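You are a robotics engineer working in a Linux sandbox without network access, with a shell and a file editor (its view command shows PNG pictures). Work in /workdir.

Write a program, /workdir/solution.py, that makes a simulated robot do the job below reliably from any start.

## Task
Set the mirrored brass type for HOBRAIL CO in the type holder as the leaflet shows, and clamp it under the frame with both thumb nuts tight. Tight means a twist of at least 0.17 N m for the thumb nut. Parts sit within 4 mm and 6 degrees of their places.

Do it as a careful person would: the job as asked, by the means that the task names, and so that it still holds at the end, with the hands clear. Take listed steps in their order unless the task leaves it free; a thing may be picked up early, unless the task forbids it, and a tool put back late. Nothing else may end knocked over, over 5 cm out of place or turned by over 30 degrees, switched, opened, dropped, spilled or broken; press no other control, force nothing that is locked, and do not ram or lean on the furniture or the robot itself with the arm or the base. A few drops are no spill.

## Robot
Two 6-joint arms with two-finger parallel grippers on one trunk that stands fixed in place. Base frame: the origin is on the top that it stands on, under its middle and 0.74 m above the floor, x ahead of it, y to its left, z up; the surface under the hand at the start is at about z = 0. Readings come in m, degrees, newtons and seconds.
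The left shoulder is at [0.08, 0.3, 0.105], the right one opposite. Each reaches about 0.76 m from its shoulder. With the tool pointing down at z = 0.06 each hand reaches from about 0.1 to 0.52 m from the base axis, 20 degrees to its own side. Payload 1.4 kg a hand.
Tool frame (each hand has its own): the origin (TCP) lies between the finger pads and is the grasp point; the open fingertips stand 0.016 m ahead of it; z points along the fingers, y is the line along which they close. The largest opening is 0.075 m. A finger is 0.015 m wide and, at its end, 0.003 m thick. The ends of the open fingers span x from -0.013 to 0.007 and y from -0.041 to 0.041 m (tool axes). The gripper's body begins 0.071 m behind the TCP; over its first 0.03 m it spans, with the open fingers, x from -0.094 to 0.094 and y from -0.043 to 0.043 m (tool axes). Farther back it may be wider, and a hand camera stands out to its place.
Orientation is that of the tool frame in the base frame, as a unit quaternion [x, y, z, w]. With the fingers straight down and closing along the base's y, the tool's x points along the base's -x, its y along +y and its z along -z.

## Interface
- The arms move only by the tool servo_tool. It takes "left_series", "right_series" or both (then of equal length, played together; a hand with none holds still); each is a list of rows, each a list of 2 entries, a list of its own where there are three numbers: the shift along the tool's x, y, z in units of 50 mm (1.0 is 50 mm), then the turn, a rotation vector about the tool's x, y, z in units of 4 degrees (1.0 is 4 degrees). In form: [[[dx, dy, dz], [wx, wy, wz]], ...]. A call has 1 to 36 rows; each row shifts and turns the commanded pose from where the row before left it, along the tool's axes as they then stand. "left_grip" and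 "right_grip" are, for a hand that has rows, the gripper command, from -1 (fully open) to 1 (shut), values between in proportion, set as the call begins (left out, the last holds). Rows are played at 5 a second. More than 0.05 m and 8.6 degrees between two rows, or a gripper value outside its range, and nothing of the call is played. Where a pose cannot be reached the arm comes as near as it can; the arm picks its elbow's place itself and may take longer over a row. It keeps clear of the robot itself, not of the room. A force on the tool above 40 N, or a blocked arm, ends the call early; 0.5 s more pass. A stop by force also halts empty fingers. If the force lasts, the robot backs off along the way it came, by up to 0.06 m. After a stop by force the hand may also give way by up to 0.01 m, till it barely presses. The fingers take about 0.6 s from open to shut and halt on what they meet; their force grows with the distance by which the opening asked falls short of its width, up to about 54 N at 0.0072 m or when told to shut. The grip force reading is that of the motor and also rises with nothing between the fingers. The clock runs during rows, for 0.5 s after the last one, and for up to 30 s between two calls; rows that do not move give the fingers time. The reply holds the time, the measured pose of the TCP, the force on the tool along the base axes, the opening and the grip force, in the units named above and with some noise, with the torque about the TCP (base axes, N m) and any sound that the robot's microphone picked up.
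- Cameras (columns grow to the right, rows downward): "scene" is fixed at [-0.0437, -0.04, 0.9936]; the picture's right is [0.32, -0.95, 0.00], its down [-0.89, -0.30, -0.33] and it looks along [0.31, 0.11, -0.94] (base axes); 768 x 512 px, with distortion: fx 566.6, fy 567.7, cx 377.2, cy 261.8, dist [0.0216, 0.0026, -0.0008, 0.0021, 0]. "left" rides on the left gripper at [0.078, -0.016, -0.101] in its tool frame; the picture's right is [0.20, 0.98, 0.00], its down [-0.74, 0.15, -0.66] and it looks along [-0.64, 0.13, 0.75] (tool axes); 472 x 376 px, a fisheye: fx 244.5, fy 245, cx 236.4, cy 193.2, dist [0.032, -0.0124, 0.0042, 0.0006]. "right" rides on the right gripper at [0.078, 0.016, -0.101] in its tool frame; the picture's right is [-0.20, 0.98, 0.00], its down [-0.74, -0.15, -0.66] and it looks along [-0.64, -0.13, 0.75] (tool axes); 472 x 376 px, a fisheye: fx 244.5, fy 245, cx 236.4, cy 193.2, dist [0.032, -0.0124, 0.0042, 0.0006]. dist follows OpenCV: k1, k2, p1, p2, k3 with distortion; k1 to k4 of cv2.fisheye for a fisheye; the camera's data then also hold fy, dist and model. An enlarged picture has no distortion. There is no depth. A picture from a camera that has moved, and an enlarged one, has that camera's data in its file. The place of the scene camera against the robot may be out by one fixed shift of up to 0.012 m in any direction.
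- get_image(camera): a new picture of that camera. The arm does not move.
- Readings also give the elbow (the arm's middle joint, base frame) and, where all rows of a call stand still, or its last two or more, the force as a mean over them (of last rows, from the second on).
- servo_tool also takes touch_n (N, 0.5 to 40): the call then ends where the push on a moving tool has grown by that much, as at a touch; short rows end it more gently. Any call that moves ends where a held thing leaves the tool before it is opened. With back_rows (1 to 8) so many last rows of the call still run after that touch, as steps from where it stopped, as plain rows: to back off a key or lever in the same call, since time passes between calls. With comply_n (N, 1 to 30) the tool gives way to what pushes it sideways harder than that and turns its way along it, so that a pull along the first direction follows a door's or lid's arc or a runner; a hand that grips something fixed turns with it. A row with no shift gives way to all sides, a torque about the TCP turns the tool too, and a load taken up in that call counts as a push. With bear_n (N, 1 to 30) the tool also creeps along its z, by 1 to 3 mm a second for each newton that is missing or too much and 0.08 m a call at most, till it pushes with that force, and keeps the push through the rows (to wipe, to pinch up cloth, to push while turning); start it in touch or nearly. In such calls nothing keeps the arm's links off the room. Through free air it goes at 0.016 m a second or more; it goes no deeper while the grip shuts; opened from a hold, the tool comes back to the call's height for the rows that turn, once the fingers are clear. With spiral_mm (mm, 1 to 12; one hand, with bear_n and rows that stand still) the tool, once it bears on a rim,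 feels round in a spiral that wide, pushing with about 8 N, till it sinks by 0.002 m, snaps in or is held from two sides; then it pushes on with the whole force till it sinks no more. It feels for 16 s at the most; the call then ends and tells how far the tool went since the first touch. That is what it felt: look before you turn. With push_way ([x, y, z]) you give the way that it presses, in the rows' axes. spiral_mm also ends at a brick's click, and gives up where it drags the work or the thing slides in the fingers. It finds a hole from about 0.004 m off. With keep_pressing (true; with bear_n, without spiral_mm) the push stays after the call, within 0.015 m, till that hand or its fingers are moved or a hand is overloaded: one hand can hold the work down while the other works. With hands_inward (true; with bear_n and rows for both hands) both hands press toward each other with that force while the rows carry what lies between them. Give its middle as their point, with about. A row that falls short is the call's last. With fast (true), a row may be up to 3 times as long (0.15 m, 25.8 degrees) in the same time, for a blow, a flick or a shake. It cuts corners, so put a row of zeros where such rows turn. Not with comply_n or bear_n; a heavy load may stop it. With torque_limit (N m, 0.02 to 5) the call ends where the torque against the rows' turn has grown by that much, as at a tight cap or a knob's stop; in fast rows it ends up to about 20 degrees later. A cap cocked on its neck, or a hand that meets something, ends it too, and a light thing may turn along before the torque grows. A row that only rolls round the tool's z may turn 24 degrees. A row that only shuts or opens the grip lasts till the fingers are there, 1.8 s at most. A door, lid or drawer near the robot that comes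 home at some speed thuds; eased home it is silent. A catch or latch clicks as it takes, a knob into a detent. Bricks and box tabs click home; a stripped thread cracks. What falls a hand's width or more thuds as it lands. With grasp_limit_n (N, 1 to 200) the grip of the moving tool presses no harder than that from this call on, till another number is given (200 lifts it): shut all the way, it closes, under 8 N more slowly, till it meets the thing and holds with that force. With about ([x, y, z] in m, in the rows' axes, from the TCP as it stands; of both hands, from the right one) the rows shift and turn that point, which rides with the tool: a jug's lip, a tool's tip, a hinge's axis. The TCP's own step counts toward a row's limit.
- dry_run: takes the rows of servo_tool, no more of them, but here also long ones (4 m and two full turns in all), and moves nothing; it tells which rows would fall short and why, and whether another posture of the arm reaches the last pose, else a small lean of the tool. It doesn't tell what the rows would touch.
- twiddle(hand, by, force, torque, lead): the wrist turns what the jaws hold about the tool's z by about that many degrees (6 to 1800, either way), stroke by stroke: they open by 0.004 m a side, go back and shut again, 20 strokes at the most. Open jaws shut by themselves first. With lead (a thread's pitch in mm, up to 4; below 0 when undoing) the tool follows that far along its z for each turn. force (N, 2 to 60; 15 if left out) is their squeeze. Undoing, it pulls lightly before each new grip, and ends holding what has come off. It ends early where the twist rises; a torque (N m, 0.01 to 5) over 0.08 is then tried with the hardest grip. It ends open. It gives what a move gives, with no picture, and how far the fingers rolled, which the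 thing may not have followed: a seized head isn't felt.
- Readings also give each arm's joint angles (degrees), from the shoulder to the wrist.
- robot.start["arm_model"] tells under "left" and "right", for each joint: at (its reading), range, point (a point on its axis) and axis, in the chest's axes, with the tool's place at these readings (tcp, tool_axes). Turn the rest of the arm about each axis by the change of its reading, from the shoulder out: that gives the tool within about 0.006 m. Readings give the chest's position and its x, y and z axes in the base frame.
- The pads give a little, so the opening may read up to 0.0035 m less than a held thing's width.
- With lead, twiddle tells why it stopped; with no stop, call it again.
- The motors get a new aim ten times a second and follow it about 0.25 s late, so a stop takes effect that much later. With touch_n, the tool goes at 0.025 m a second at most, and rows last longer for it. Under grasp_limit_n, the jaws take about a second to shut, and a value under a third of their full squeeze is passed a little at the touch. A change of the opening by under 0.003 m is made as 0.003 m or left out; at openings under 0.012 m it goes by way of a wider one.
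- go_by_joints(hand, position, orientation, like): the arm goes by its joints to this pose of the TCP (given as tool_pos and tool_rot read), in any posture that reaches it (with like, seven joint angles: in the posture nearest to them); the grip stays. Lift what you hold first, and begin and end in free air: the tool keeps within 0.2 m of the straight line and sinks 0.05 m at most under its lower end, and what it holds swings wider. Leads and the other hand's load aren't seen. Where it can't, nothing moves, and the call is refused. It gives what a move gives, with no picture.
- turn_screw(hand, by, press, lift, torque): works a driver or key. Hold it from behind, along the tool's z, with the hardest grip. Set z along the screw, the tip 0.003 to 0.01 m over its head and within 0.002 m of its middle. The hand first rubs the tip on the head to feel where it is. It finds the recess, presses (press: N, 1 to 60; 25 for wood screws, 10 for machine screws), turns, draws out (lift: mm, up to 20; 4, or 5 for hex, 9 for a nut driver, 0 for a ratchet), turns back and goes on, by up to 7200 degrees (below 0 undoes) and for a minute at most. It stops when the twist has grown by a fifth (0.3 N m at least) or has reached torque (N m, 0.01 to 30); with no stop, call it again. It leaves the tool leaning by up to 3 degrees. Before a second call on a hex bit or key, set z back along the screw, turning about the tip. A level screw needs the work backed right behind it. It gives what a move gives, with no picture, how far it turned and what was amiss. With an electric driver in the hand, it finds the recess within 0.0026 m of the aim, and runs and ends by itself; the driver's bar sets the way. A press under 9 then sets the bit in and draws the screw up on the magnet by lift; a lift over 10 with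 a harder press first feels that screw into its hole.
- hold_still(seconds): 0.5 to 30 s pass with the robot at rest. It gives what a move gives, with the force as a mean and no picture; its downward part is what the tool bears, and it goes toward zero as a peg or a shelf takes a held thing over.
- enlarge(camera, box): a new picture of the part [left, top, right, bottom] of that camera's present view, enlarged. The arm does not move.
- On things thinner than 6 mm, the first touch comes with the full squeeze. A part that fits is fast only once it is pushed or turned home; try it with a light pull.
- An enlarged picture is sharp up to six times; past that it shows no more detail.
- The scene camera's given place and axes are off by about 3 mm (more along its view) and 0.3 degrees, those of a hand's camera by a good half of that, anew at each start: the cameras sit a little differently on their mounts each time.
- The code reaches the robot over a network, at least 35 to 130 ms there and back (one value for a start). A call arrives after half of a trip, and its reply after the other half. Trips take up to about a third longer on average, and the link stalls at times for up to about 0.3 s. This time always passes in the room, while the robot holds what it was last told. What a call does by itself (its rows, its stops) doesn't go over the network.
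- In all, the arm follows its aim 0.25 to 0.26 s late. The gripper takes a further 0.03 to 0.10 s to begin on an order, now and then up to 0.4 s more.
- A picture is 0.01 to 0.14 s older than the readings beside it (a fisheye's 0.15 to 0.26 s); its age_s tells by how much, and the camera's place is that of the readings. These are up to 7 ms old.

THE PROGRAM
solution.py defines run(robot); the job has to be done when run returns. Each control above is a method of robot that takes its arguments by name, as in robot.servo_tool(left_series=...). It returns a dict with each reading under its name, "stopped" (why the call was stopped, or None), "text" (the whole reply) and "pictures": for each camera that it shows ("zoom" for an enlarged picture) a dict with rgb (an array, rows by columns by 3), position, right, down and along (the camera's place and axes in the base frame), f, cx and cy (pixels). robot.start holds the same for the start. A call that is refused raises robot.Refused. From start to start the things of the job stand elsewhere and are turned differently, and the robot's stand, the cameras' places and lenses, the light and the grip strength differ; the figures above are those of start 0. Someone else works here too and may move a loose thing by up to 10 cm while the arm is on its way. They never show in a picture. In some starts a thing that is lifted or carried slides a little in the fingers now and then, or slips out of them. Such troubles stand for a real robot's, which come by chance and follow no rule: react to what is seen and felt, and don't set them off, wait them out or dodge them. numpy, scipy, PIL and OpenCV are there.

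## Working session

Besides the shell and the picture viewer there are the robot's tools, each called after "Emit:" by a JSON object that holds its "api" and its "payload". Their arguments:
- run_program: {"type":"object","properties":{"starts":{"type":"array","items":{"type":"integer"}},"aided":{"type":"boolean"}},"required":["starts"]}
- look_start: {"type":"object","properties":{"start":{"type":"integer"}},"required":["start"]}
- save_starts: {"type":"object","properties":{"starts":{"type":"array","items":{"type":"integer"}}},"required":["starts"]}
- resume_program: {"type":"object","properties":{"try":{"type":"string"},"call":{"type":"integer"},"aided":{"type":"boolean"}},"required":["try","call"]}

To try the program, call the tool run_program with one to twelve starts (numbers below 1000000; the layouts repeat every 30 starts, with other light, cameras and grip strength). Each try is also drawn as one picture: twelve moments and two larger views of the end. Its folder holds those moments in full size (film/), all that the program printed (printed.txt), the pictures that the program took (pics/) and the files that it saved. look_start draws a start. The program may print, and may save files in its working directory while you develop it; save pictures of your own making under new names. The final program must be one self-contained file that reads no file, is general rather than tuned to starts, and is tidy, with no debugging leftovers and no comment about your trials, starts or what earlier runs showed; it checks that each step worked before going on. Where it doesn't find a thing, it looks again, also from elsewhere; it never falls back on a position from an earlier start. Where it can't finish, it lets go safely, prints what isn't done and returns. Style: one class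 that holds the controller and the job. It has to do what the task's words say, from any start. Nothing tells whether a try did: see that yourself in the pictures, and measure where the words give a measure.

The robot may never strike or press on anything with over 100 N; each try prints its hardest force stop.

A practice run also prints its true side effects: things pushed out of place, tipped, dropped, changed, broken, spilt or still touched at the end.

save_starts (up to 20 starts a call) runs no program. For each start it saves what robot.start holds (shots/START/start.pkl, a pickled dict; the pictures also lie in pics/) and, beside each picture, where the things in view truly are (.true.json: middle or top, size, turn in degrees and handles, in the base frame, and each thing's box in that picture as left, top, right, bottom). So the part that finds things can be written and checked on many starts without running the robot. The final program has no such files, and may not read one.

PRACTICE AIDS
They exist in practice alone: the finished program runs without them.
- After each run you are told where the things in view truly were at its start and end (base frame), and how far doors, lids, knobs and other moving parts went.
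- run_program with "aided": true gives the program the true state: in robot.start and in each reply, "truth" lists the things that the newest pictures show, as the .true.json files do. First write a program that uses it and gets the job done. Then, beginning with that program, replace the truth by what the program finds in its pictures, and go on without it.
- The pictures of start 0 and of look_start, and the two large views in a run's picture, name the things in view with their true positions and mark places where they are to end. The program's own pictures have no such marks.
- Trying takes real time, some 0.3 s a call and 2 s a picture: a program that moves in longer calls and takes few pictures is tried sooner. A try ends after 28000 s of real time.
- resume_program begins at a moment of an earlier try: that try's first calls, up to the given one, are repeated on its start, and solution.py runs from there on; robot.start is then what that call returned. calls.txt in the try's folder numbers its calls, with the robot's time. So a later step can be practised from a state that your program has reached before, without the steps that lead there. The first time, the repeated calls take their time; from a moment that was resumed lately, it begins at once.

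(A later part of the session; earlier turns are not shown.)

```bash
cd /workdir; cat dev/harness.py; grep -n "" runs/074_start113/dbg.txt | awk -F: '1' | grep -n -i -E "frame|nut" | head -60 | cut -c1-200
```

```text
import sys,time,pickle,os; sys.path.insert(0,'/workdir/dev')
from main import *
import main
from PIL import Image
np.set_printoptions(precision=2,suppress=True,linewidth=170)
def overlay(s,found,name,rgb=None):
    v=found.view; im=(np.exp(v.image)-25).clip(0,255); im=(255*(im/255)**.7).astype(np.uint8)
    u,ok=s.project(v,carry(found.pose,found.shape.points[found.shown]))
    for x,y in u[ok]: im[int(round(y)),int(round(x))]=(255,0,0); im[int(round(y)),int(round(x))+1]=(255,0,0)
    cv2.putText(im,f'{found.shape.name} {found.score:.2f} sh{found.share:.2f} st{found.strain:.1f}',(4,14),0,.45,(0,255,0),1)
    if name: Image.fromarray(im).save(name+'.jpg',quality=88)
    return im
NAMES={**{c:f'letter {c.lower()} block' for c in 'HOBRAILC'},'_':'spacer block','nut':'thumb nut','holder':'type holder','frame':'clamp frame','board':'type board'}
class Dev(TypeSetter):
    def __init__(s,robot):
        s.truth=s.truth0=robot.start.get('truth'); s.n=0; s.calls=0; s.lf=open('dbg.txt','w'); s.t0=time.time()
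        super().__init__(robot)
    def log(s,*a): print(f'[{s.calls} t={s.state["t"]:.0f}]',*a,file=s.lf,flush=True)
    def call(s,name,**k):
        if time.time()-s.t0>s.cut: s.log('END CUT'); raise SystemExit
        r=super().call(name,**k); s.calls+=1
        if r.get('stopped'): s.log('STOP',name,r['stopped'][:200])
        if 'out of reach' in r.get('text',''): s.log('REACH',[l for l in r['text'].split('\n') if 'out of reach' in l][0][-110:])
        if r.get('truth'): s.truth=r['truth']
        if name=='twiddle': s.log('NUT twiddle',k['torque'],[l for l in r['text'].split('\n') if 'rolled' in l or 'strokes' in l],tn(s))
        s.last=r
        return r
    def true(s,name,where):
        c=[t for t in s.truth or [] if t['name']==NAMES[name]]
        if not c: return ''
        t=min(c,key=lambda t:np.linalg.norm(np.array(t['centre'][:2])*1000-where[:2,3]))
        return f"err {where[:2,3]-np.array(t['centre'][:2])*1000} yaw {(heading(where[:3,0])-t['yaw']+90)%180-90:.1f} tz {t['centre'][2]} tilt {t.get('tilt')}"
    def show(s,tag,f):
        s.n+=1
        if f is None: s.log(s.n,tag,None); return
        overlay(s,f,f'v{s.n:03d}')
        v=f.view; pickle.dump(dict(png=cv2.imencode('.jpg',(np.exp(v.image)-24.5).clip(0,255).astype(np.uint8),[1,97])[1],view={k:x for k,x in vars(v).items() if k not in('image','device')},fit={k:x for k,x in vars(f).items() if k!='view'},truth=s.truth,tag=tag,state={k:x for k,x in s.state.items() if k not in('truth','text','pictures','arm_model')}),open(f'v{s.n:03d}.pkl','wb'))
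        s.log(s.n,tag,f.view.camera,f.shape.name,f'sc {f.score:.2f} sh {f.share:.2f} st {f.strain:.1f}',difference(f.pose,f.guess).round(1),s.true(f.shape.name,f.pose) if f.shape.name in NAMES else '')
    def locate(s,view,part,*a,**k):
        f=super().locate(view,part,*a,**k); s.show('locate',f); return f
    def check_load(s,hand,view=None):
        keep,g0=s.keep,s.arms[hand].grasp; s.keep=view is None; ok=super().check_load(hand,view); s.keep=keep
        if view is not None:
            if abs(difference(inverse(s.arms[hand].grasp),inverse(g0))).max()>0.6: s.log('SLID',difference(inverse(s.arms[hand].grasp),inverse(g0)).round(1))
            return ok
        g=inverse(s.arms[hand].grasp); s.log('   load',ok,'w',round(s.opening(hand),1),'F',s.state[hand+'_finger_force'],'in tool',g[:3,3],turn_of(g@inverse(pose(turn=np.round(g[:3,:3])))) if abs(g[2,2])>.9 else '')
        return ok
    keep=False; cut=1e9
    def twist(s,*a,**k):
        r=super().twist(*a,**k); s.log('  twist',round(r),k,tn(s)); return r
    def start_nut(s,*a):
        r=super().start_nut(*a); s.log('NUT start',r,tn(s)); return r
    def true_rel(s,name,where):
        H=[t for t in s.truth or [] if 'holder' in t['name']]; c=[t for t in s.truth or [] if t['name']==NAMES[name]]
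        if not H or not c: return ''
        t=min(c,key=lambda t:np.linalg.norm(np.array(t['centre'][:2])*1000-where[:2,3]))
        Hp=pose([*np.array(H[0]['centre'][:2])*1000,12],[0,0,H[0]['yaw']%180]); p=carry(inverse(Hp),np.array(t['centre'])*1000)
        return f"TRUE {p-[0,0,t['size'][2]*0+{'_':11.6,'nut':7.5,'frame':4}.get(name,12.5)]} tilt {t.get('tilt')}"
    def note(s,h,H,tag):
        if H is None: s.log('  ',tag,'no holder'); return
        B=s.held_in(h,H); t=turn_of(B@pose(turn=[0,0,180*(B[0,0]<0)]))
        s.log('  ',tag,'at',B[:3,3].round(1),t.round(1),'F',s.state[h+'_force'],s.true_rel(s.arms[h].load.shape.name,H@B))
    def see_holder(s,h,*a,**k):
        s.keep=True; r=super().see_holder(h,*a,**k); s.keep=False
        if s.arms[h].load is not None: s.note(h,r and r.pose,'')
        return r
    def fit(s,*a,**k):
        f=super().fit(*a,**k); s.nfit=getattr(s,'nfit',0)+1
        if s.keep: s.show('fit',f)
        return f
    def best_fit(s,*a,**k):
        keep,s.keep,s.nfit=s.keep,False,0; f=super().best_fit(*a,**k); s.keep=keep
        if keep: s.show(f'fit x{s.nfit}',f)
        return f
    def plan(s,part,seat):
        t=time.time(); r=super().plan(part,seat)
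        s.log('PLAN',part.shape.name,part.pose[:3,3].round(),r and (r.hand,r.grasp.axis,r.grasp.pose[:3,2].round(2),r.stop if r.stop is None else (r.stop[:3,3].round(),r.stop[2,:3].round(1))),f'{time.time()-t:.1f}s'); return r
    def search(s,*parts):
        t=time.time(); s.log('SEARCH',[p.shape.name for p in parts]); r=super().search(*parts)
        s.log('SEARCHED',r,f'{time.time()-t:.0f}s',[(p.shape.name,None if p.pose is None else (*p.pose[:2,3].round().astype(int).tolist(),round(p.pose[2,2]))) for p in s.loose()]); return r
    def spot(s,view,*a):
        s.nv=getattr(s,'nv',0)+1
        if view is not None and s.nv<400 and view.camera!='scene': s.snapshot(f'spot{s.nv:03d}.pkl',sv=Record(**{**vars(view),'image':view.image.astype(np.float16)}),sa=a)
        r=super().spot(view,*a)
        if r: s.log('  spot',s.nv,view.camera,[(f.shape.name,f.pose[:2,3].round().astype(int).tolist(),round(f.pose[2,2]),round(float(f.rating),2)) for f in r],a[-1])
        return r
    def give_up(s,h,part,*a):
        s.log('GIVEUP',h,part.shape.name,'w',round(s.opening(h),1)); return super().give_up(h,part,*a)
    def draw_out(s,p):
        r=super().draw_out(p); s.log('RAKE drawn out',r); return r
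    def set_block(s,h,b,a):
        r=super().set_block(h,b,a); s.log('SET',b.shape.name,h,r); return r
    def measure_line(s,h):
        ok=super().measure_line(h); r=[b for b in s.blocks if b.seat is not None]; x=-87.2; o=[]
        for b in s.blocks:
            w=b.shape.width
            if any(b is q for q in r):
                t=s.true_rel(b.shape.name,s.holder.pose@b.seat)
                o.append(f'{b.shape.name} {b.seat[0,3]-x-w/2:.1f},{b.seat[1,3]:.1f}'+(f'({float(t[6:].split()[0].rstrip("]"))-x-w/2:.1f})' if t and t[6]!=' ' else f'({float(t[6:].split()[0])-x-w/2:.1f})' if t else ''))
            x+=w
        s.log('LINE',ok,' '.join(o)); return ok
    def calibrate_mount(s,h):
        s.keep=True; r=super().calibrate_mount(h); s.keep=False; s.log('mount',h,r,s.arms[h].mount_error); return r
    def calibrate_arm(s,h):
        r=super().calibrate_arm(h); s.log('CALIB',h,r); return r
    def add_block(s,b):
        s.snapshot(f'snap{s.calls}.pkl'); return super().add_block(b)
    def add_frame(s):
        s.snapshot(f'snap{s.calls}.pkl'); r=super().add_frame(); s.log('FRAME',r); return r
    def add_nut(s,*a):
        s.snapshot(f'snap{s.calls}.pkl'); r=super().add_nut(*a); s.log('NUT',r,tn(s)); return r
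    def draw_holder(s):
        s.snapshot(f'snap{s.calls}.pkl'); a=s.holder.pose; super().draw_holder(); s.log('DRAW',difference(s.holder.pose,a))
    def recover(s):
        s.log('RECOVER'); return super().recover()
    def regain(s,h):
        r=super().regain(h); s.log('REGAIN',bool(r)); return r
    def inspect(s,c,a):
        s.log('  inspect',c.round(),a); return super().inspect(c,a)
    def find_long(s,p):
        r=super().find_long(p); s.log('LONG',p.shape.name,r,r and p.pose[:3,3].round()); return r
    def snapshot(s,name,**k):
        d={a:b for a,b in s.__dict__.items() if a not in('robot','lf','last')}; d['state']={a:b for a,b in s.state.items() if a!='pictures'}; d.update(k); pickle.dump(d,open(name,'wb'))
def restore(name,robot=None):
    s=Dev.__new__(Dev); s.__dict__.update(pickle.load(open(name,'rb'))); s.lf=open('dbg.txt','w') if robot else sys.stdout
    if robot: s.robot=robot; s.state=robot.start if 't' in robot.start else s.state
    return s
def from_truth(s):
    off=s.holder.pose[:2,3]-np.array([t for t in s.truth if 'holder' in t['name']][0]['centre'][:2])*1000
    pool=list(s.truth0)
    for p in s.blocks+s.nuts:
        c=[t for t in pool if t['name']==NAMES[p.shape.name]]
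        if c: pool.remove(c[0]); p.pose=pose([*(np.array(c[0]['centre'][:2])*1000+off),12],[0,0,c[0]['yaw']])
def refresh(s):
    """Gives an old snapshot the present shapes."""
    s.shapes={l:block_shape(l) for l in WIDTHS}; s.shapes.update(nut=nut_shape(),holder=holder_shape(),frame=frame_shape())
    for p in s.parts:
        p.shape=s.shapes[p.shape.name]
        for k,v in vars(s.make_part('nut')).items():
            if not hasattr(p,k): setattr(p,k,v)
    for a in s.arms.values():
        a.holder_seen=getattr(a,'holder_seen',None); a.misses=getattr(a,'misses',[])
        a.twists=np.zeros((6,4,4)); a.twists[:,:3,:3],a.twists[:,:3,3]=np.cross(np.eye(3),a.axes[:,None]),np.cross(a.points,a.axes)
    s.rests=[carry(s.frame_home,box_corners((x-5,-30,-8),(x+5,30,0))) for x in (-82,82)]; s.walls=s.surroundings(); s.phantoms=getattr(s,'phantoms',[]); s.vain_searches=getattr(s,'vain_searches',0); s.deadline=np.inf
    for h,a in s.arms.items(): a.haven=getattr(a,'haven',s.parking(h,0))
    return s
def tn(s,name='nut'):
    H=[t for t in s.truth if 'holder' in t['name']]
    if not H: return 'no holder'
    Hp=pose([*np.array(H[0]['centre'][:2])*1000,12],[0,0,H[0]['yaw']%180])
    return [(carry(inverse(Hp),np.array(t['centre'])*1000-[0,0,7.5]).round(1).tolist(),t['yaw'],t['tilt']) for t in s.truth if t['name']==NAMES[name] and t['centre'][2]>.03]
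def brief(s,h):
    t=s.last.get('text','').split('\n')
    return [l[:400] for l in t if not any(l.startswith(k) for k in('left_','right_','chest','t:'))],s.state[h+'_force'],s.state[h+'_wrist_torque'],s.joints(h),s.opening(h)
def _rake(s,p):
    s.log('RAKE',p.shape.name,p.pose[:3,3].round()); r=TypeSetter.rake(s,p); s.log('RAKE done',r); return r
Dev.rake=_rake
5:5:[10 t=17] 4 locate scene frame sc 0.78 sh 1.00 st 0.6 [-0.4 -0.2  0.   0.1  0.  -0. ] err [ 1.95 10.84] yaw -0.0 tz 0.024 tilt 0
6:6:[11 t=17] 5 locate scene frame sc 0.76 sh 1.00 st 0.8 [ 0.  -0.6 -1.  -0.  -0.  -0. ] err [ 4.23 11.4 ] yaw -0.1 tz 0.024 tilt 0
7:7:[12 t=17] 6 locate scene frame sc 0.68 sh 0.37 st 2.7 [ 0.5 -2.7  1.7  0.  -0.1  1.2] err [-150.29  -27.86] yaw -32.8 tz 0.024 tilt 0
8:8:[13 t=17] 7 locate scene frame sc 0.92 sh 0.35 st 3.0 [ 1.6 -1.8 -0.   0.  -0.   1.5] err [-149.62  -27.61] yaw -32.6 tz 0.024 tilt 0
9:9:[13 t=17] LONG frame True [329.  98.  20.]
12:12:[20 t=38] 9 locate left frame sc 0.94 sh 0.88 st 1.4 [-3.8 -9.2 -3.4  0.6 -0.9 -3. ] err [-1.86  1.65] yaw -3.0 tz 0.024 tilt 0
14:14:[25 t=54] 11 locate left frame sc 0.90 sh 1.00 st 1.3 [1.2 3.1 1.3 0.  0.1 0.4] err [ 3.16 13.9 ] yaw 0.4 tz 0.024 tilt 0
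16:16:[28 t=59] 13 locate left frame sc 0.86 sh 0.87 st 1.1 [ 2.1 -0.4  1.1  0.  -0.1  0.4] err [ 4.01 10.43] yaw 0.3 tz 0.024 tilt 0
18:18:[31 t=68] 15 locate left frame sc 0.83 sh 0.84 st 2.6 [-0.7 -0.3 -2.9 -0.5  0.3  0.1] err [ 1.23 10.52] yaw 0.1 tz 0.024 tilt 0
23:23:[40 t=88] 18 locate right frame sc 0.85 sh 0.18 st 1.1 [-4.2 -6.9 -3.8 -0.4  1.   1.1] err [-2.25  3.92] yaw 1.1 tz 0.024 tilt 0
25:25:[43 t=96] 20 locate right frame sc 0.98 sh 0.24 st 2.2 [ 0.4 -2.9 -8.3 -0.3  1.4 -0.4] err [2.37 7.97] yaw -0.4 tz 0.024 tilt 0
27:27:[46 t=102] 22 locate right frame sc 0.88 sh 0.82 st 2.9 [ -1.8  -0.5 -10.1  -0.4   0.7  -0.6] err [ 0.16 10.31] yaw -0.6 tz 0.024 tilt 0
29:29:[49 t=106] 24 locate right frame sc 0.81 sh 0.76 st 1.2 [-0.2  0.  -1.1  0.3  0.1 -0.2] err [ 1.79 10.87] yaw -0.3 tz 0.024 tilt 0
31:31:[52 t=110] 26 locate right frame sc 0.91 sh 0.84 st 1.5 [ 0.3  3.3 -1.8  0.1  0.4  0.4] err [ 2.25 14.16] yaw 0.4 tz 0.024 tilt 0
33:33:[55 t=116] 28 locate right frame sc 0.78 sh 0.91 st 1.6 [-2.2 -1.3 -2.3 -0.1  0.1  0.1] err [-0.27  9.55] yaw 0.1 tz 0.024 tilt 0
36:36:[56 t=116] SEARCH ['H', 'O', 'B', 'R', 'A', 'I', 'L', '_', 'C', 'O', 'nut', 'nut']
39:39:[76 t=128]   spot 4 scene [('B', [332, -219], 1, 1.41), ('C', [264, -198], 1, 1.37), ('L', [355, -106], 1, 1.41), ('I', [394, -115], 1, 1.4), ('nut', [417, -65], 1, 1.1)] upright
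41:41:[76 t=128]   spot 7 scene [('O', [378, 81], 1, 1.42), ('nut', [417, -65], 1, 1.18)] upright
42:42:[76 t=128]   spot 10 scene [('O', [378, 81], 1, 1.43), ('nut', [262, 245], 1, 1.35)] upright
43:43:[76 t=128]   spot 11 scene [('nut', [262, 245], 1, 1.33)] upright
56:56:[88 t=181]   spot 25 right [('L', [354, -106], 1, 1.46), ('I', [394, -114], 1, 1.42), ('nut', [414, -65], 1, 1.05)] upright
60:60:[95 t=205]   spot 29 left [('nut', [259, 247], 1, 1.18)] upright
67:67:[104 t=227] SEARCHED True 225s [('H', (221, -295, 1)), ('O', (379, 82, 1)), ('B', (332, -220, 1)), ('R', (438, 361, 1)), ('A', (142, 345, 1)), ('I', (394, -114, 1)), ('L', (355, -106, 1)), ('_',
75:75:[113 t=249] SEARCHED True 3s [('H', (289, -305, 1)), ('O', (379, 82, 1)), ('B', (332, -220, 1)), ('R', (438, 361, 1)), ('A', (142, 345, 1)), ('I', (394, -114, 1)), ('L', (355, -106, 1)), ('_', (
424:424:[510 t=831] PLAN frame [329.  98.  20.] ('left', 1, array([ 0.,  0., -1.]), None) 0.3s
425:425:[513 t=836] 228 locate left frame sc 0.78 sh 0.58 st 2.3 [ 0.4  0.1  0.1 -1.  -0.3 -0.1] err [ 2.38 10.97] yaw -0.1 tz 0.024 tilt 0
426:426:[515 t=839] 229 locate left frame sc 0.77 sh 0.56 st 2.7 [ 0.2 -0.5  0.6 -1.1 -0.2 -0. ] err [ 2.54 12.75] yaw -0.2 tz 0.024 tilt 0
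427:427:[517 t=840] 230 locate left frame sc 0.72 sh 0.49 st 1.5 [-0.  -0.3 -0.2 -0.6 -0.3  0.2] err [ 2.49 12.49] yaw 0.0 tz 0.024 tilt 0
428:428:[519 t=842] 231 locate left frame sc 0.72 sh 0.48 st 1.5 [-0.2 -0.5 -0.2 -0.6 -0.2 -0.1] err [ 2.25 12.03] yaw -0.1 tz 0.024 tilt 0
429:429:[523 t=847] 232 fit left frame sc 0.75 sh 0.45 st 1.9 [ 0.4 -0.2  1.8 -1.7 -0.2 -0.5] err [ 1.06 12.89] yaw -0.7 tz 0.059 tilt 1
430:430:[523 t=847] 233 fit x8 left frame sc 0.75 sh 0.43 st 1.4 [ 0.3 -0.2  2.  -1.8 -0.2 -0.6] err [ 1.02 12.85] yaw -0.7 tz 0.059 tilt 1
432:432:[525 t=850] 234 fit left frame sc 0.81 sh 0.44 st 0.4 [-0.2  0.1  0.   0.   0.1 -0.1] err [ 2.54 11.13] yaw -0.8 tz 0.077 tilt 3
433:433:[525 t=850] 235 fit x5 left frame sc 0.81 sh 0.43 st 0.4 [-0.2  0.1  0.2 -0.   0.1 -0.1] err [ 2.51 11.14] yaw -0.8 tz 0.077 tilt 3
453:453:[540 t=866] FRAME True
454:454:[540 t=866] PLAN nut [414. -64.  12.] ('right', 1, array([ 0.,  0., -1.]), None) 5.5s
455:455:[545 t=888] 244 locate right nut sc 0.80 sh 1.00 st 1.3 [-2.1  2.1  0.4  0.2  0.2  3.6] err [-3.58 12.65] yaw 31.7 tz 0.02 tilt 0
456:456:[547 t=890] 245 locate right nut sc 0.87 sh 1.00 st 0.7 [ 0.6  0.1 -0.   0.2  0.2 -0.4] err [-2.9  12.71] yaw 31.3 tz 0.02 tilt 0
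457:457:[549 t=892] 246 locate right nut sc 0.81 sh 1.00 st 1.0 [ 0.8 -0.3  0.1  0.3  0.3 -0.5] err [-2.05 12.41] yaw 30.9 tz 0.02 tilt 0
458:458:[553 t=897] 247 fit right nut sc 0.89 sh 0.81 st 1.5 [ 0.2 -1.6  0.9  0.3  0.3 -0. ] err [-1.89 11.68] yaw 31.9 tz 0.058 tilt 0
459:459:[553 t=897] 248 fit x1 right nut sc 0.90 sh 0.81 st 1.1 [ 0.2 -1.7  0.8  0.3  0.3 -0. ] err [-1.85 11.57] yaw 31.9 tz 0.058 tilt 0
461:461:[556 t=907] 249 fit right nut sc 0.88 sh 0.85 st 1.6 [-0.1  2.2  0.3 -0.1  0.1 -0. ] err [ 1.59 10.52] yaw 32.0 tz 0.075 tilt 1
462:462:[556 t=907] 250 fit x1 right nut sc 0.89 sh 0.83 st 1.0 [-0.2  2.5 -0.1  0.2  0.2 -0. ] err [ 1.55 10.85] yaw 32.0 tz 0.075 tilt 1
481:481:[574 t=928] 259 fit right nut sc 0.95 sh 0.80 st 0.6 [-0.3  0.3 -0.4  0.1 -0.1 -0. ] err [1.52 9.81] yaw 31.7 tz 0.073 tilt 1
482:482:[574 t=928] 260 fit x1 right nut sc 0.94 sh 0.80 st 0.5 [-0.3  0.4 -0.5  0.3 -0.1 -0. ] err [1.49 9.94] yaw 31.7 tz 0.073 tilt 1
505:505:[596 t=953] 271 fit right nut sc 0.93 sh 0.80 st 0.3 [-0.1  0.1  0.2 -0.6 -0.3 -0. ] err [ 1.88 10.11] yaw 31.9 tz 0.074 tilt 2
506:506:[596 t=953] 272 fit x1 right nut sc 0.94 sh 0.80 st 0.2 [-0.1  0.1  0.2 -0.6 -0.3 -0. ] err [ 1.89 10.09] yaw 31.9 tz 0.074 tilt 2
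532:532:[617 t=976] NUT start True [([-109.1, -0.9, 37.5], -171.0, 30)]
540:540:[635 t=1000] NUT False [([-119.1, -13.1, 30.5], 152.0, 0)]
600:600:[748 t=1313] SEARCH ['nut']
603:603:[756 t=1337]   spot 43 left [('nut', [260, 236], 1, 1.28)] upright
604:604:[756 t=1337] SEARCHED True 8s [('nut', (260, 236, 1)), ('nut', None)]
605:605:[756 t=1337] PLAN nut [260. 236.  12.] ('left', 1, array([-0.,  0., -1.]), None) 2.4s
606:606:[759 t=1342] 342 locate left nut sc 0.85 sh 1.00 st 0.7 [-0.9 -2.8  1.7  0.6 -0.3 -1. ] err [-0.99 -0.88] yaw 77.2 tz 0.02 tilt 0
607:607:[761 t=1344] 343 locate left nut sc 0.85 sh 1.00 st 0.6 [ 0.1 -0.  -1.1  0.2  0.1  0.6] err [-0.2   1.07] yaw 78.5 tz 0.02 tilt 0
608:608:[763 t=1346] 344 locate left nut sc 0.85 sh 1.00 st 0.6 [-1.   0.7 -0.6 -0.   0.1  0.7] err [-1.32  1.77] yaw 78.9 tz 0.02 tilt 0
609:609:[765 t=1347] 345 locate left nut sc 0.81 sh 1.00 st 0.3 [ 0.1  0.1 -0.2  0.1  0.1  0.6] err [-0.79  1.54] yaw 79.1 tz 0.02 tilt 0
610:610:[769 t=1352] 346 fit left nut sc 0.93 sh 0.81 st 0.8 [ 0.  -0.6 -0.3 -0.  -0.5  0. ] err [-1.27  1.5 ] yaw 77.4 tz 0.061 tilt 1
611:611:[769 t=1352] 347 fit x1 left nut sc 0.93 sh 0.83 st 0.7 [ 0.1 -0.6 -0.4 -0.  -0.6 -0. ] err [-1.18  1.5 ] yaw 77.4 tz 0.061 tilt 1
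613:613:[771 t=1356] 348 fit left nut sc 0.94 sh 0.80 st 0.9 [ 0.8 -0.7 -0.1  0.   0.2  0. ] err [-0.25 -3.77] yaw 77.1 tz 0.077 tilt 1
614:614:[771 t=1356] 349 fit x1 left nut sc 0.94 sh 0.80 st 0.8 [ 0.8 -0.8 -0.2 -0.1  0.2 -0. ] err [-0.19 -3.85] yaw 77.1 tz 0.077 tilt 1
```

```bash
cd /workdir; sed -n 434,545p runs/074_start113/dbg.txt | cut -c1-190
```

```text
[525 t=850]    load True w 49.5 F 59.1 in tool [-11.81   0.12  16.69] [-0.18 -1.36  0.68]
[526 t=850] 236 fit x9 left holder sc 0.73 sh 0.39 st 3.6 [ 2.3  1.2  4.1 -0.2  0.5 -0.1] err [ 3.08 10.86] yaw 0.1 tz 0.03 tilt 0
[526 t=850]     at [-4.4  3.2 61.6] [-0.2 -0.2  0.1] F [-0.4, -0.1, -2.3] TRUE [-3.86  2.27 61.  ] tilt 3
[527 t=850] 237 fit x9 left holder sc 0.73 sh 0.39 st 3.6 [ 2.3  1.2  4.1 -0.2  0.5 -0.1] err [ 3.08 10.87] yaw 0.1 tz 0.03 tilt 0
[527 t=850]     at [-4.4  3.2 61.6] [-0.2 -0.2  0.1] F [-0.4, -0.1, -2.3] TRUE [-3.86  2.27 61.  ] tilt 3
[529 t=853] 238 fit x4 left holder sc 0.84 sh 0.27 st 3.8 [ 4.3  1.   3.8 -0.7  0.1  0.1] err [ 5.04 10.64] yaw 0.3 tz 0.03 tilt 0
[529 t=853]     at [-1.8  0.6 49.5] [-0.  -0.1 -0.1] F [-0.7, 0.6, -1.8] TRUE [-0.84 -0.54 49.  ] tilt 2
[530 t=853] 239 fit x5 left holder sc 0.82 sh 0.26 st 3.9 [ 3.5  0.8  3.8 -1.   0.1  0. ] err [ 4.25 10.4 ] yaw 0.2 tz 0.03 tilt 0
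[530 t=853]     at [-1.3 -0.2 49.5] [ 0.2 -0.3  0. ] F [-0.7, 0.6, -1.8] TRUE [-0.84 -0.54 49.  ] tilt 2
[532 t=855] 240 fit x3 left holder sc 0.86 sh 0.28 st 3.5 [ 3.1  1.1  3.7 -0.7  0.2  0.1] err [ 3.84 10.7 ] yaw 0.3 tz 0.03 tilt 0
[532 t=855]     at [ 0.7 -0.3 40.2] [ 0.   0.2 -0.6] F [-0.1, -0.4, -0.5] TRUE [ 1.38 -0.29 39.  ] tilt 2
[534 t=857] SLID [-0.7 -0.  -0.  -0.   0.   0. ]
[534 t=857] 241 fit x3 left holder sc 0.85 sh 0.29 st 3.4 [ 2.7  0.9  3.8 -0.7  0.2  0. ] err [ 3.49 10.53] yaw 0.2 tz 0.03 tilt 0
[534 t=857]     at [ 0.6 -0.2 40.4] [ 0.1  0.2 -0. ] F [-0.2, -1.2, 0.0] TRUE [ 1.38 -0.29 39.  ] tilt 2
[536 t=859] SLID [ 0.7  0.   0.   0.   0.  -0. ]
[536 t=859] 242 fit x6 left holder sc 0.79 sh 0.33 st 3.3 [ 2.4  0.7  4.  -0.5  0.2 -0.1] err [ 3.11 10.29] yaw 0.1 tz 0.03 tilt 0
[536 t=859]     at [ 0.5  0.2 31.6] [0.2 0.2 0. ] F [-0.4, -0.4, -2.2] TRUE [ 1.38 -0.29 31.  ] tilt 2
[538 t=861] 243 fit x7 left holder sc 0.78 sh 0.44 st 3.5 [ 1.8 -0.1  3.3 -0.6  0.9 -0.2] err [2.51 9.57] yaw 0.0 tz 0.03 tilt 0
[538 t=861]     at [ 0.8  0.5 23. ] [-0.8 -0.1  0.2] F [-0.7, 1.1, 1.4] TRUE [ 1.38 -0.29 22.  ] tilt 0
[540 t=866] FRAME True
[540 t=866] PLAN nut [414. -64.  12.] ('right', 1, array([ 0.,  0., -1.]), None) 5.5s
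[545 t=888] 244 locate right nut sc 0.80 sh 1.00 st 1.3 [-2.1  2.1  0.4  0.2  0.2  3.6] err [-3.58 12.65] yaw 31.7 tz 0.02 tilt 0
[547 t=890] 245 locate right nut sc 0.87 sh 1.00 st 0.7 [ 0.6  0.1 -0.   0.2  0.2 -0.4] err [-2.9  12.71] yaw 31.3 tz 0.02 tilt 0
[549 t=892] 246 locate right nut sc 0.81 sh 1.00 st 1.0 [ 0.8 -0.3  0.1  0.3  0.3 -0.5] err [-2.05 12.41] yaw 30.9 tz 0.02 tilt 0
[553 t=897] 247 fit right nut sc 0.89 sh 0.81 st 1.5 [ 0.2 -1.6  0.9  0.3  0.3 -0. ] err [-1.89 11.68] yaw 31.9 tz 0.058 tilt 0
[553 t=897] 248 fit x1 right nut sc 0.90 sh 0.81 st 1.1 [ 0.2 -1.7  0.8  0.3  0.3 -0. ] err [-1.85 11.57] yaw 31.9 tz 0.058 tilt 0
[553 t=897]    load True w 23.1 F 27.4 in tool [-2.98 -0.76 23.28] [ 0.09  0.62 -0.  ]
[556 t=907] 249 fit right nut sc 0.88 sh 0.85 st 1.6 [-0.1  2.2  0.3 -0.1  0.1 -0. ] err [ 1.59 10.52] yaw 32.0 tz 0.075 tilt 1
[556 t=907] 250 fit x1 right nut sc 0.89 sh 0.83 st 1.0 [-0.2  2.5 -0.1  0.2  0.2 -0. ] err [ 1.55 10.85] yaw 32.0 tz 0.075 tilt 1
[556 t=907]    load True w 23.1 F 26.9 in tool [-5.08 -1.34 23.04] [-0.03  0.64  0.01]
[557 t=907] 251 fit x9 right holder sc 0.61 sh 0.24 st 2.4 [ 1.6  5.1  1.9  0.6  0.2 -0.3] err [ 2.38 14.78] yaw -0.1 tz 0.03 tilt 0
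[557 t=907]     at [-117.    -1.1   62.1] [-0.4  0.7 52. ] F [0.6, 0.2, -0.2] TRUE [-113.44    0.26   55.5 ] tilt 1
[558 t=907] 252 fit x9 right holder sc 0.67 sh 0.17 st 2.2 [-1.4  0.5  2.2  0.1 -0.4  0.8] err [ 0.98 14.71] yaw 0.8 tz 0.03 tilt 0
[558 t=907]     at [-116.8   -1.5   61.6] [ 0.2  0.4 51.2] F [0.6, 0.2, -0.2] TRUE [-113.44    0.26   55.5 ] tilt 1
[560 t=910] 253 fit x9 right holder sc 0.65 sh 0.18 st 2.3 [-1.2  1.   2.   0.1 -0.6  0.8] err [ 1.18 15.18] yaw 0.7 tz 0.03 tilt 0
[560 t=910]     at [-114.3    0.9   50.7] [ 0.1 -0.6 52.6] F [-0.2, -0.2, -0.5] TRUE [-110.63    3.27   44.5 ] tilt 1
[561 t=910] 254 fit x9 right holder sc 0.61 sh 0.18 st 2.2 [-1.2  1.1  1.7  0.1 -0.5  0.8] err [ 1.19 15.29] yaw 0.7 tz 0.03 tilt 0
[561 t=910]     at [-114.4    0.9   51. ] [ 0.1 -0.6 52.6] F [-0.2, -0.2, -0.5] TRUE [-110.63    3.27   44.5 ] tilt 1
[563 t=913] 255 fit x9 right holder sc 0.64 sh 0.15 st 2.2 [-0.2  0.8  2.2  0.2 -0.7  0.5] err [ 2.15 15.02] yaw 0.4 tz 0.03 tilt 0
[563 t=913]     at [-115.     0.    42.7] [ 0.3 -0.3 52.9] F [-0.5, 0.2, 2.6] TRUE [-111.47    2.73   36.5 ] tilt 1
[565 t=914] 256 fit x9 right holder sc 0.64 sh 0.15 st 2.4 [-0.7  0.9  2.7  0.2 -0.7  0.7] err [ 1.68 15.06] yaw 0.6 tz 0.03 tilt 0
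[565 t=914]     at [-115.1    0.6   42.1] [-0.2 -0.2 52.7] F [-1.0, -0.3, 2.8] TRUE [-111.47    2.73   36.5 ] tilt 2
[567 t=916] 257 fit x9 right holder sc 0.66 sh 0.15 st 2.2 [-0.1  0.7  2.5  0.2 -0.7  0.5] err [ 2.27 14.9 ] yaw 0.4 tz 0.03 tilt 0
[567 t=916]     at [-115.1    0.1   42.1] [-0.1 -0.2 52.5] F [-0.6, -0.9, 7.2] TRUE [-111.47    2.73   36.5 ] tilt 2
[569 t=918] 258 fit x9 right holder sc 0.65 sh 0.15 st 2.3 [-0.1  0.3  2.5 -0.1 -0.5  0.6] err [ 2.24 14.49] yaw 0.5 tz 0.03 tilt 0
[569 t=918]     at [-114.9    0.4   41.3] [-0.3 -0.5 52.4] F [-2.0, 1.4, 6.6] TRUE [-111.47    2.73   36.5 ] tilt 2
[571 t=923]   twist 67 {'bear_n': 3} [([-110.4, 1.1, 36.5], -168.0, 3)]
[574 t=928] 259 fit right nut sc 0.95 sh 0.80 st 0.6 [-0.3  0.3 -0.4  0.1 -0.1 -0. ] err [1.52 9.81] yaw 31.7 tz 0.073 tilt 1
[574 t=928] 260 fit x1 right nut sc 0.94 sh 0.80 st 0.5 [-0.3  0.4 -0.5  0.3 -0.1 -0. ] err [1.49 9.94] yaw 31.7 tz 0.073 tilt 1
[574 t=928]    load True w 23.1 F 27.3 in tool [-5.42 -1.11 23.42] [0.14 0.58 0.01]
[575 t=928] 261 fit x9 right holder sc 0.62 sh 0.25 st 1.1 [-0.4  0.3  0.5  0.4  0.2  0. ] err [ 1.94 14.46] yaw -0.0 tz 0.03 tilt 0
[575 t=928]     at [-113.4   -0.2   61.1] [-0.4  0.3 51.8] F [0.2, 0.2, -0.4] TRUE [-109.54    1.6    53.5 ] tilt 1
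[576 t=928] 262 fit x9 right holder sc 0.65 sh 0.18 st 1.6 [-1.   0.7  0.6  0.2 -0.3  0.7] err [ 0.98 15.15] yaw 0.6 tz 0.03 tilt 0
[576 t=928]     at [-113.4   -0.6   61.1] [ 0.1  0.2 51.1] F [0.2, 0.2, -0.4] TRUE [-109.54    1.6    53.5 ] tilt 1
[578 t=931] 263 fit x9 right holder sc 0.68 sh 0.15 st 2.4 [-0.8  0.9  2.3  0.2 -0.8  0.7] err [ 1.13 15.29] yaw 0.7 tz 0.03 tilt 0
[578 t=931]     at [-115.3    0.    46.7] [ 0.5  0.  52.3] F [-0.6, 0.0, -0.6] TRUE [-112.31    2.18   40.5 ] tilt 1
[579 t=931] 264 fit x9 right holder sc 0.68 sh 0.15 st 2.4 [-0.8  0.8  2.3  0.2 -0.7  0.7] err [ 1.1  15.19] yaw 0.7 tz 0.03 tilt 0
[579 t=931]     at [-115.2    0.1   46.7] [ 0.4  0.  52.3] F [-0.6, 0.0, -0.6] TRUE [-112.31    2.18   40.5 ] tilt 1
[581 t=934] 265 fit x9 right holder sc 0.64 sh 0.15 st 2.5 [-0.8  0.9  2.5  0.2 -0.8  0.7] err [ 1.11 15.32] yaw 0.6 tz 0.03 tilt 0
[581 t=934]     at [-114.7    0.6   42.3] [ 0.3 -0.3 52.6] F [-0.8, 0.2, 2.7] TRUE [-111.47    2.73   36.5 ] tilt 1
[583 t=936] 266 fit x9 right holder sc 0.65 sh 0.15 st 2.4 [-1.2  0.8  2.4  0.1 -0.6  0.7] err [ 0.74 15.21] yaw 0.7 tz 0.03 tilt 0
[583 t=936]     at [-114.3   -0.1   41.9] [-0.1 -0.3 52.5] F [-0.4, 0.0, 1.8] TRUE [-111.47    2.73   36.5 ] tilt 2
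[585 t=937] 267 fit x9 right holder sc 0.65 sh 0.15 st 2.5 [-0.5  0.7  2.6  0.3 -0.8  0.6] err [ 1.43 15.16] yaw 0.6 tz 0.03 tilt 0
[585 t=937]     at [-114.6    0.5   42.3] [ 0.  -0.  52.8] F [-0.6, -0.3, 3.4] TRUE [-110.93    1.89   36.5 ] tilt 2
[587 t=939] 268 fit x9 right holder sc 0.66 sh 0.14 st 1.9 [ 0.5  0.6  2.1  0.1 -0.6  0.5] err [ 2.47 15.05] yaw 0.4 tz 0.03 tilt 0
[587 t=939]     at [-115.     0.2   42. ] [-0.2 -0.4 52.6] F [0.0, 0.3, 4.6] TRUE [-110.93    1.89   36.5 ] tilt 2
[589 t=941] 269 fit x9 right holder sc 0.68 sh 0.15 st 2.1 [-0.3  0.8  2.3  0.3 -0.7  0.5] err [ 1.65 15.22] yaw 0.5 tz 0.03 tilt 0
[589 t=941]     at [-114.6   -0.1   42.2] [-0.2 -0.  52.6] F [-0.2, 1.2, 8.9] TRUE [-110.93    1.89   36.5 ] tilt 2
[591 t=942] 270 fit x9 right holder sc 0.69 sh 0.14 st 2.1 [-0.1  0.8  2.1  0.3 -0.7  0.5] err [ 1.86 15.17] yaw 0.4 tz 0.03 tilt 0
[591 t=942]     at [-114.5   -0.1   42.2] [-0.2 -0.  52.7] F [-0.8, 0.3, 9.6] TRUE [-110.93    1.89   36.5 ] tilt 2
[593 t=948]   twist 67 {'bear_n': 3} [([-111.2, 0.5, 36.5], -168.0, 2)]
[596 t=953] 271 fit right nut sc 0.93 sh 0.80 st 0.3 [-0.1  0.1  0.2 -0.6 -0.3 -0. ] err [ 1.88 10.11] yaw 31.9 tz 0.074 tilt 2
[596 t=953] 272 fit x1 right nut sc 0.94 sh 0.80 st 0.2 [-0.1  0.1  0.2 -0.6 -0.3 -0. ] err [ 1.89 10.09] yaw 31.9 tz 0.074 tilt 2
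[596 t=953]    load True w 23.1 F 27.0 in tool [-5.59 -1.08 23.22] [0.22 1.19 0.01]
[597 t=953] 273 fit x9 right holder sc 0.62 sh 0.27 st 3.0 [ 0.2 -1.1  4.   0.7  0.4 -0.1] err [ 2.16 13.28] yaw -0.2 tz 0.03 tilt 0
[597 t=953]     at [-113.6    3.    58.8] [-1.1  1.  52. ] F [-0.5, 0.8, -0.5] TRUE [-111.18    4.11   54.5 ] tilt 2
[598 t=953] 274 fit x9 right holder sc 0.68 sh 0.18 st 3.1 [-1.3  0.9  4.1  0.5 -0.4  0.9] err [ 0.8  14.28] yaw 0.7 tz 0.03 tilt 0
[598 t=953]     at [-113.3    2.4   59. ] [-0.3  1.  51.2] F [-0.5, 0.8, -0.5] TRUE [-111.18    4.11   54.5 ] tilt 2
[600 t=956] 275 fit x9 right holder sc 0.67 sh 0.17 st 2.4 [-0.1  1.5  2.6  0.2 -0.7  0.6] err [ 2.01 14.87] yaw 0.5 tz 0.03 tilt 0
[600 t=956]     at [-116.6    1.6   48.2] [ 0.6  0.1 53. ] F [-0.1, -0.2, -0.7] TRUE [-112.85    3.02   42.5 ] tilt 1
[601 t=956] 276 fit x9 right holder sc 0.64 sh 0.17 st 2.2 [-0.   1.7  2.2  0.2 -0.7  0.6] err [ 2.06 15.01] yaw 0.4 tz 0.03 tilt 0
[601 t=956]     at [-116.7    1.5   48.6] [ 0.6  0.1 53. ] F [-0.1, -0.2, -0.7] TRUE [-112.85    3.02   42.5 ] tilt 1
[603 t=959] 277 fit x9 right holder sc 0.59 sh 0.17 st 1.8 [ 0.1  2.6 -0.4  0.  -0.4  0.6] err [ 2.16 15.95] yaw 0.4 tz 0.03 tilt 0
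[603 t=959]     at [-115.7    2.1   45. ] [ 0.1 -0.8 52.6] F [0.6, -0.5, -0.7] TRUE [-111.18    4.11   36.5 ] tilt 1
[605 t=960] 278 fit x9 right holder sc 0.63 sh 0.17 st 2.5 [ 0.6  2.9 -2.  -0.  -0.4  0.5] err [ 2.68 16.27] yaw 0.3 tz 0.03 tilt 0
[605 t=960]     at [-116.2    2.5   46. ] [-0.1 -0.4 52.6] F [-0.8, 0.5, 5.4] TRUE [-111.18    4.11   36.5 ] tilt 1
[607 t=962] 279 fit x9 right holder sc 0.59 sh 0.17 st 1.6 [ 0.8  2.3 -0.6  0.1 -0.3  0.4] err [ 2.92 15.66] yaw -0.8 tz 0.03 tilt 0
[607 t=962]     at [-115.2    2.4   44.1] [-0.1 -0.4 52.7] F [0.0, 0.0, 8.5] TRUE [-111.09    6.05   36.5 ] tilt 2
[609 t=964] 280 fit x9 right holder sc 0.57 sh 0.17 st 1.3 [ 1.6  1.4  0.3  0.3  0.2 -0.1] err [ 3.74 14.72] yaw -1.3 tz 0.03 tilt 0
[609 t=964]     at [-114.7    3.2   42.4] [-0.6 -0.1 53. ] F [-1.4, 0.5, 7.5] TRUE [-111.09    6.05   35.5 ] tilt 4
[611 t=966] SLID [ 2.3 -0.5  0.8  0.  19.3 -0. ]
[611 t=966] 281 fit x9 right holder sc 0.56 sh 0.18 st 1.3 [ 2.   1.   0.3  0.2  0.2 -0.1] err [ 4.15 14.37] yaw -1.3 tz 0.03 tilt 0
[611 t=966]     at [-113.3    3.6   38.8] [-7.8 16.9 52.1] F [-2.0, -0.2, 6.8] TRUE [-109.39    7.11   34.5 ] tilt 20
[613 t=968] SLID [ 4.3  0.4 -4.5 -0.1 30.   0.2]
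[613 t=968] 282 fit x9 right holder sc 0.63 sh 0.26 st 2.1 [ 0.8  0.6  1.5 -0.1  0.5  0.2] err [ 2.91 13.99] yaw -1.0 tz 0.03 tilt 0
[613 t=968]     at [-110.7    2.8   35.9] [-13.2  26.5  51.6] F [-2.0, 0.2, 3.3] TRUE [-106.32    7.85   32.5 ] tilt 29
[615 t=973] REACH ed as far as the arm can: row 9 (row 9: the arm would meet the robot's body; short by 0.002 m and 8.0 degrees)
[615 t=973]   twist 54 {'bear_n': 3} [([-108.2, -0.4, 36.5], -170.0, 29)]
[617 t=976] NUT start True [([-109.1, -0.9, 37.5], -171.0, 30)]
[620 t=981] 283 fit x9 right holder sc 0.61 sh 0.18 st 2.4 [-2.   1.   2.1  0.1 -0.7  0.7] err [-0.88 14.3 ] yaw -0.5 tz 0.03 tilt 0
[622 t=983] 284 fit x9 right holder sc 0.61 sh 0.18 st 2.4 [-1.4  1.   2.6  0.3 -0.7  0.6] err [-0.25 14.38] yaw -0.6 tz 0.03 tilt 0
[624 t=985] 285 fit x9 right holder sc 0.61 sh 0.19 st 3.0 [-0.5  1.4  3.3 -0.3 -0.2  0.7] err [ 0.57 14.72] yaw -0.4 tz 0.03 tilt 0
[626 t=987] 286 fit x9 right holder sc 0.60 sh 0.21 st 2.5 [ 0.7  0.3  3.  -0.2 -0.2  0.5] err [ 1.81 13.61] yaw -0.7 tz 0.03 tilt 0
[628 t=989] 287 fit x9 right holder sc 0.58 sh 0.21 st 2.5 [ 0.6  0.4  3.1 -0.1 -0.2  0.5] err [ 1.68 13.76] yaw -0.7 tz 0.03 tilt 0
[632 t=996] 288 locate right holder sc 0.60 sh 0.32 st 1.9 [-0.4 -0.   2.8  0.2  0.1  0.7] err [ 0.68 13.31] yaw -0.5 tz 0.03 tilt 0
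[632 t=996] REGAIN True
[635 t=1000] NUT False [([-119.1, -13.1, 30.5], 152.0, 0)]
[635 t=1000] RECOVER
[640 t=1012] 289 locate scene holder sc 0.62 sh 1.00 st 0.4 [ 0.3 -0.2  0.2  0.   0.   0.1] err [ 0.3  10.98] yaw -0.5 tz 0.03 tilt 0
[641 t=1012] 290 locate scene holder sc 0.40 sh 1.00 st 0.9 [-1.4 -2.4 -0.2 -0.  -0.   0.3] err [-36.3  -44.98] yaw -0.6 tz 0.03 tilt 0
[642 t=1012] 291 locate scene holder sc 0.39 sh 1.00 st 0.3 [ 0.2  0.8 -0.1 -0.  -0.   0.1] err [35.15 66.73] yaw -0.7 tz 0.03 tilt 0
[642 t=1012] LONG holder True [175.  62.  12.]
```

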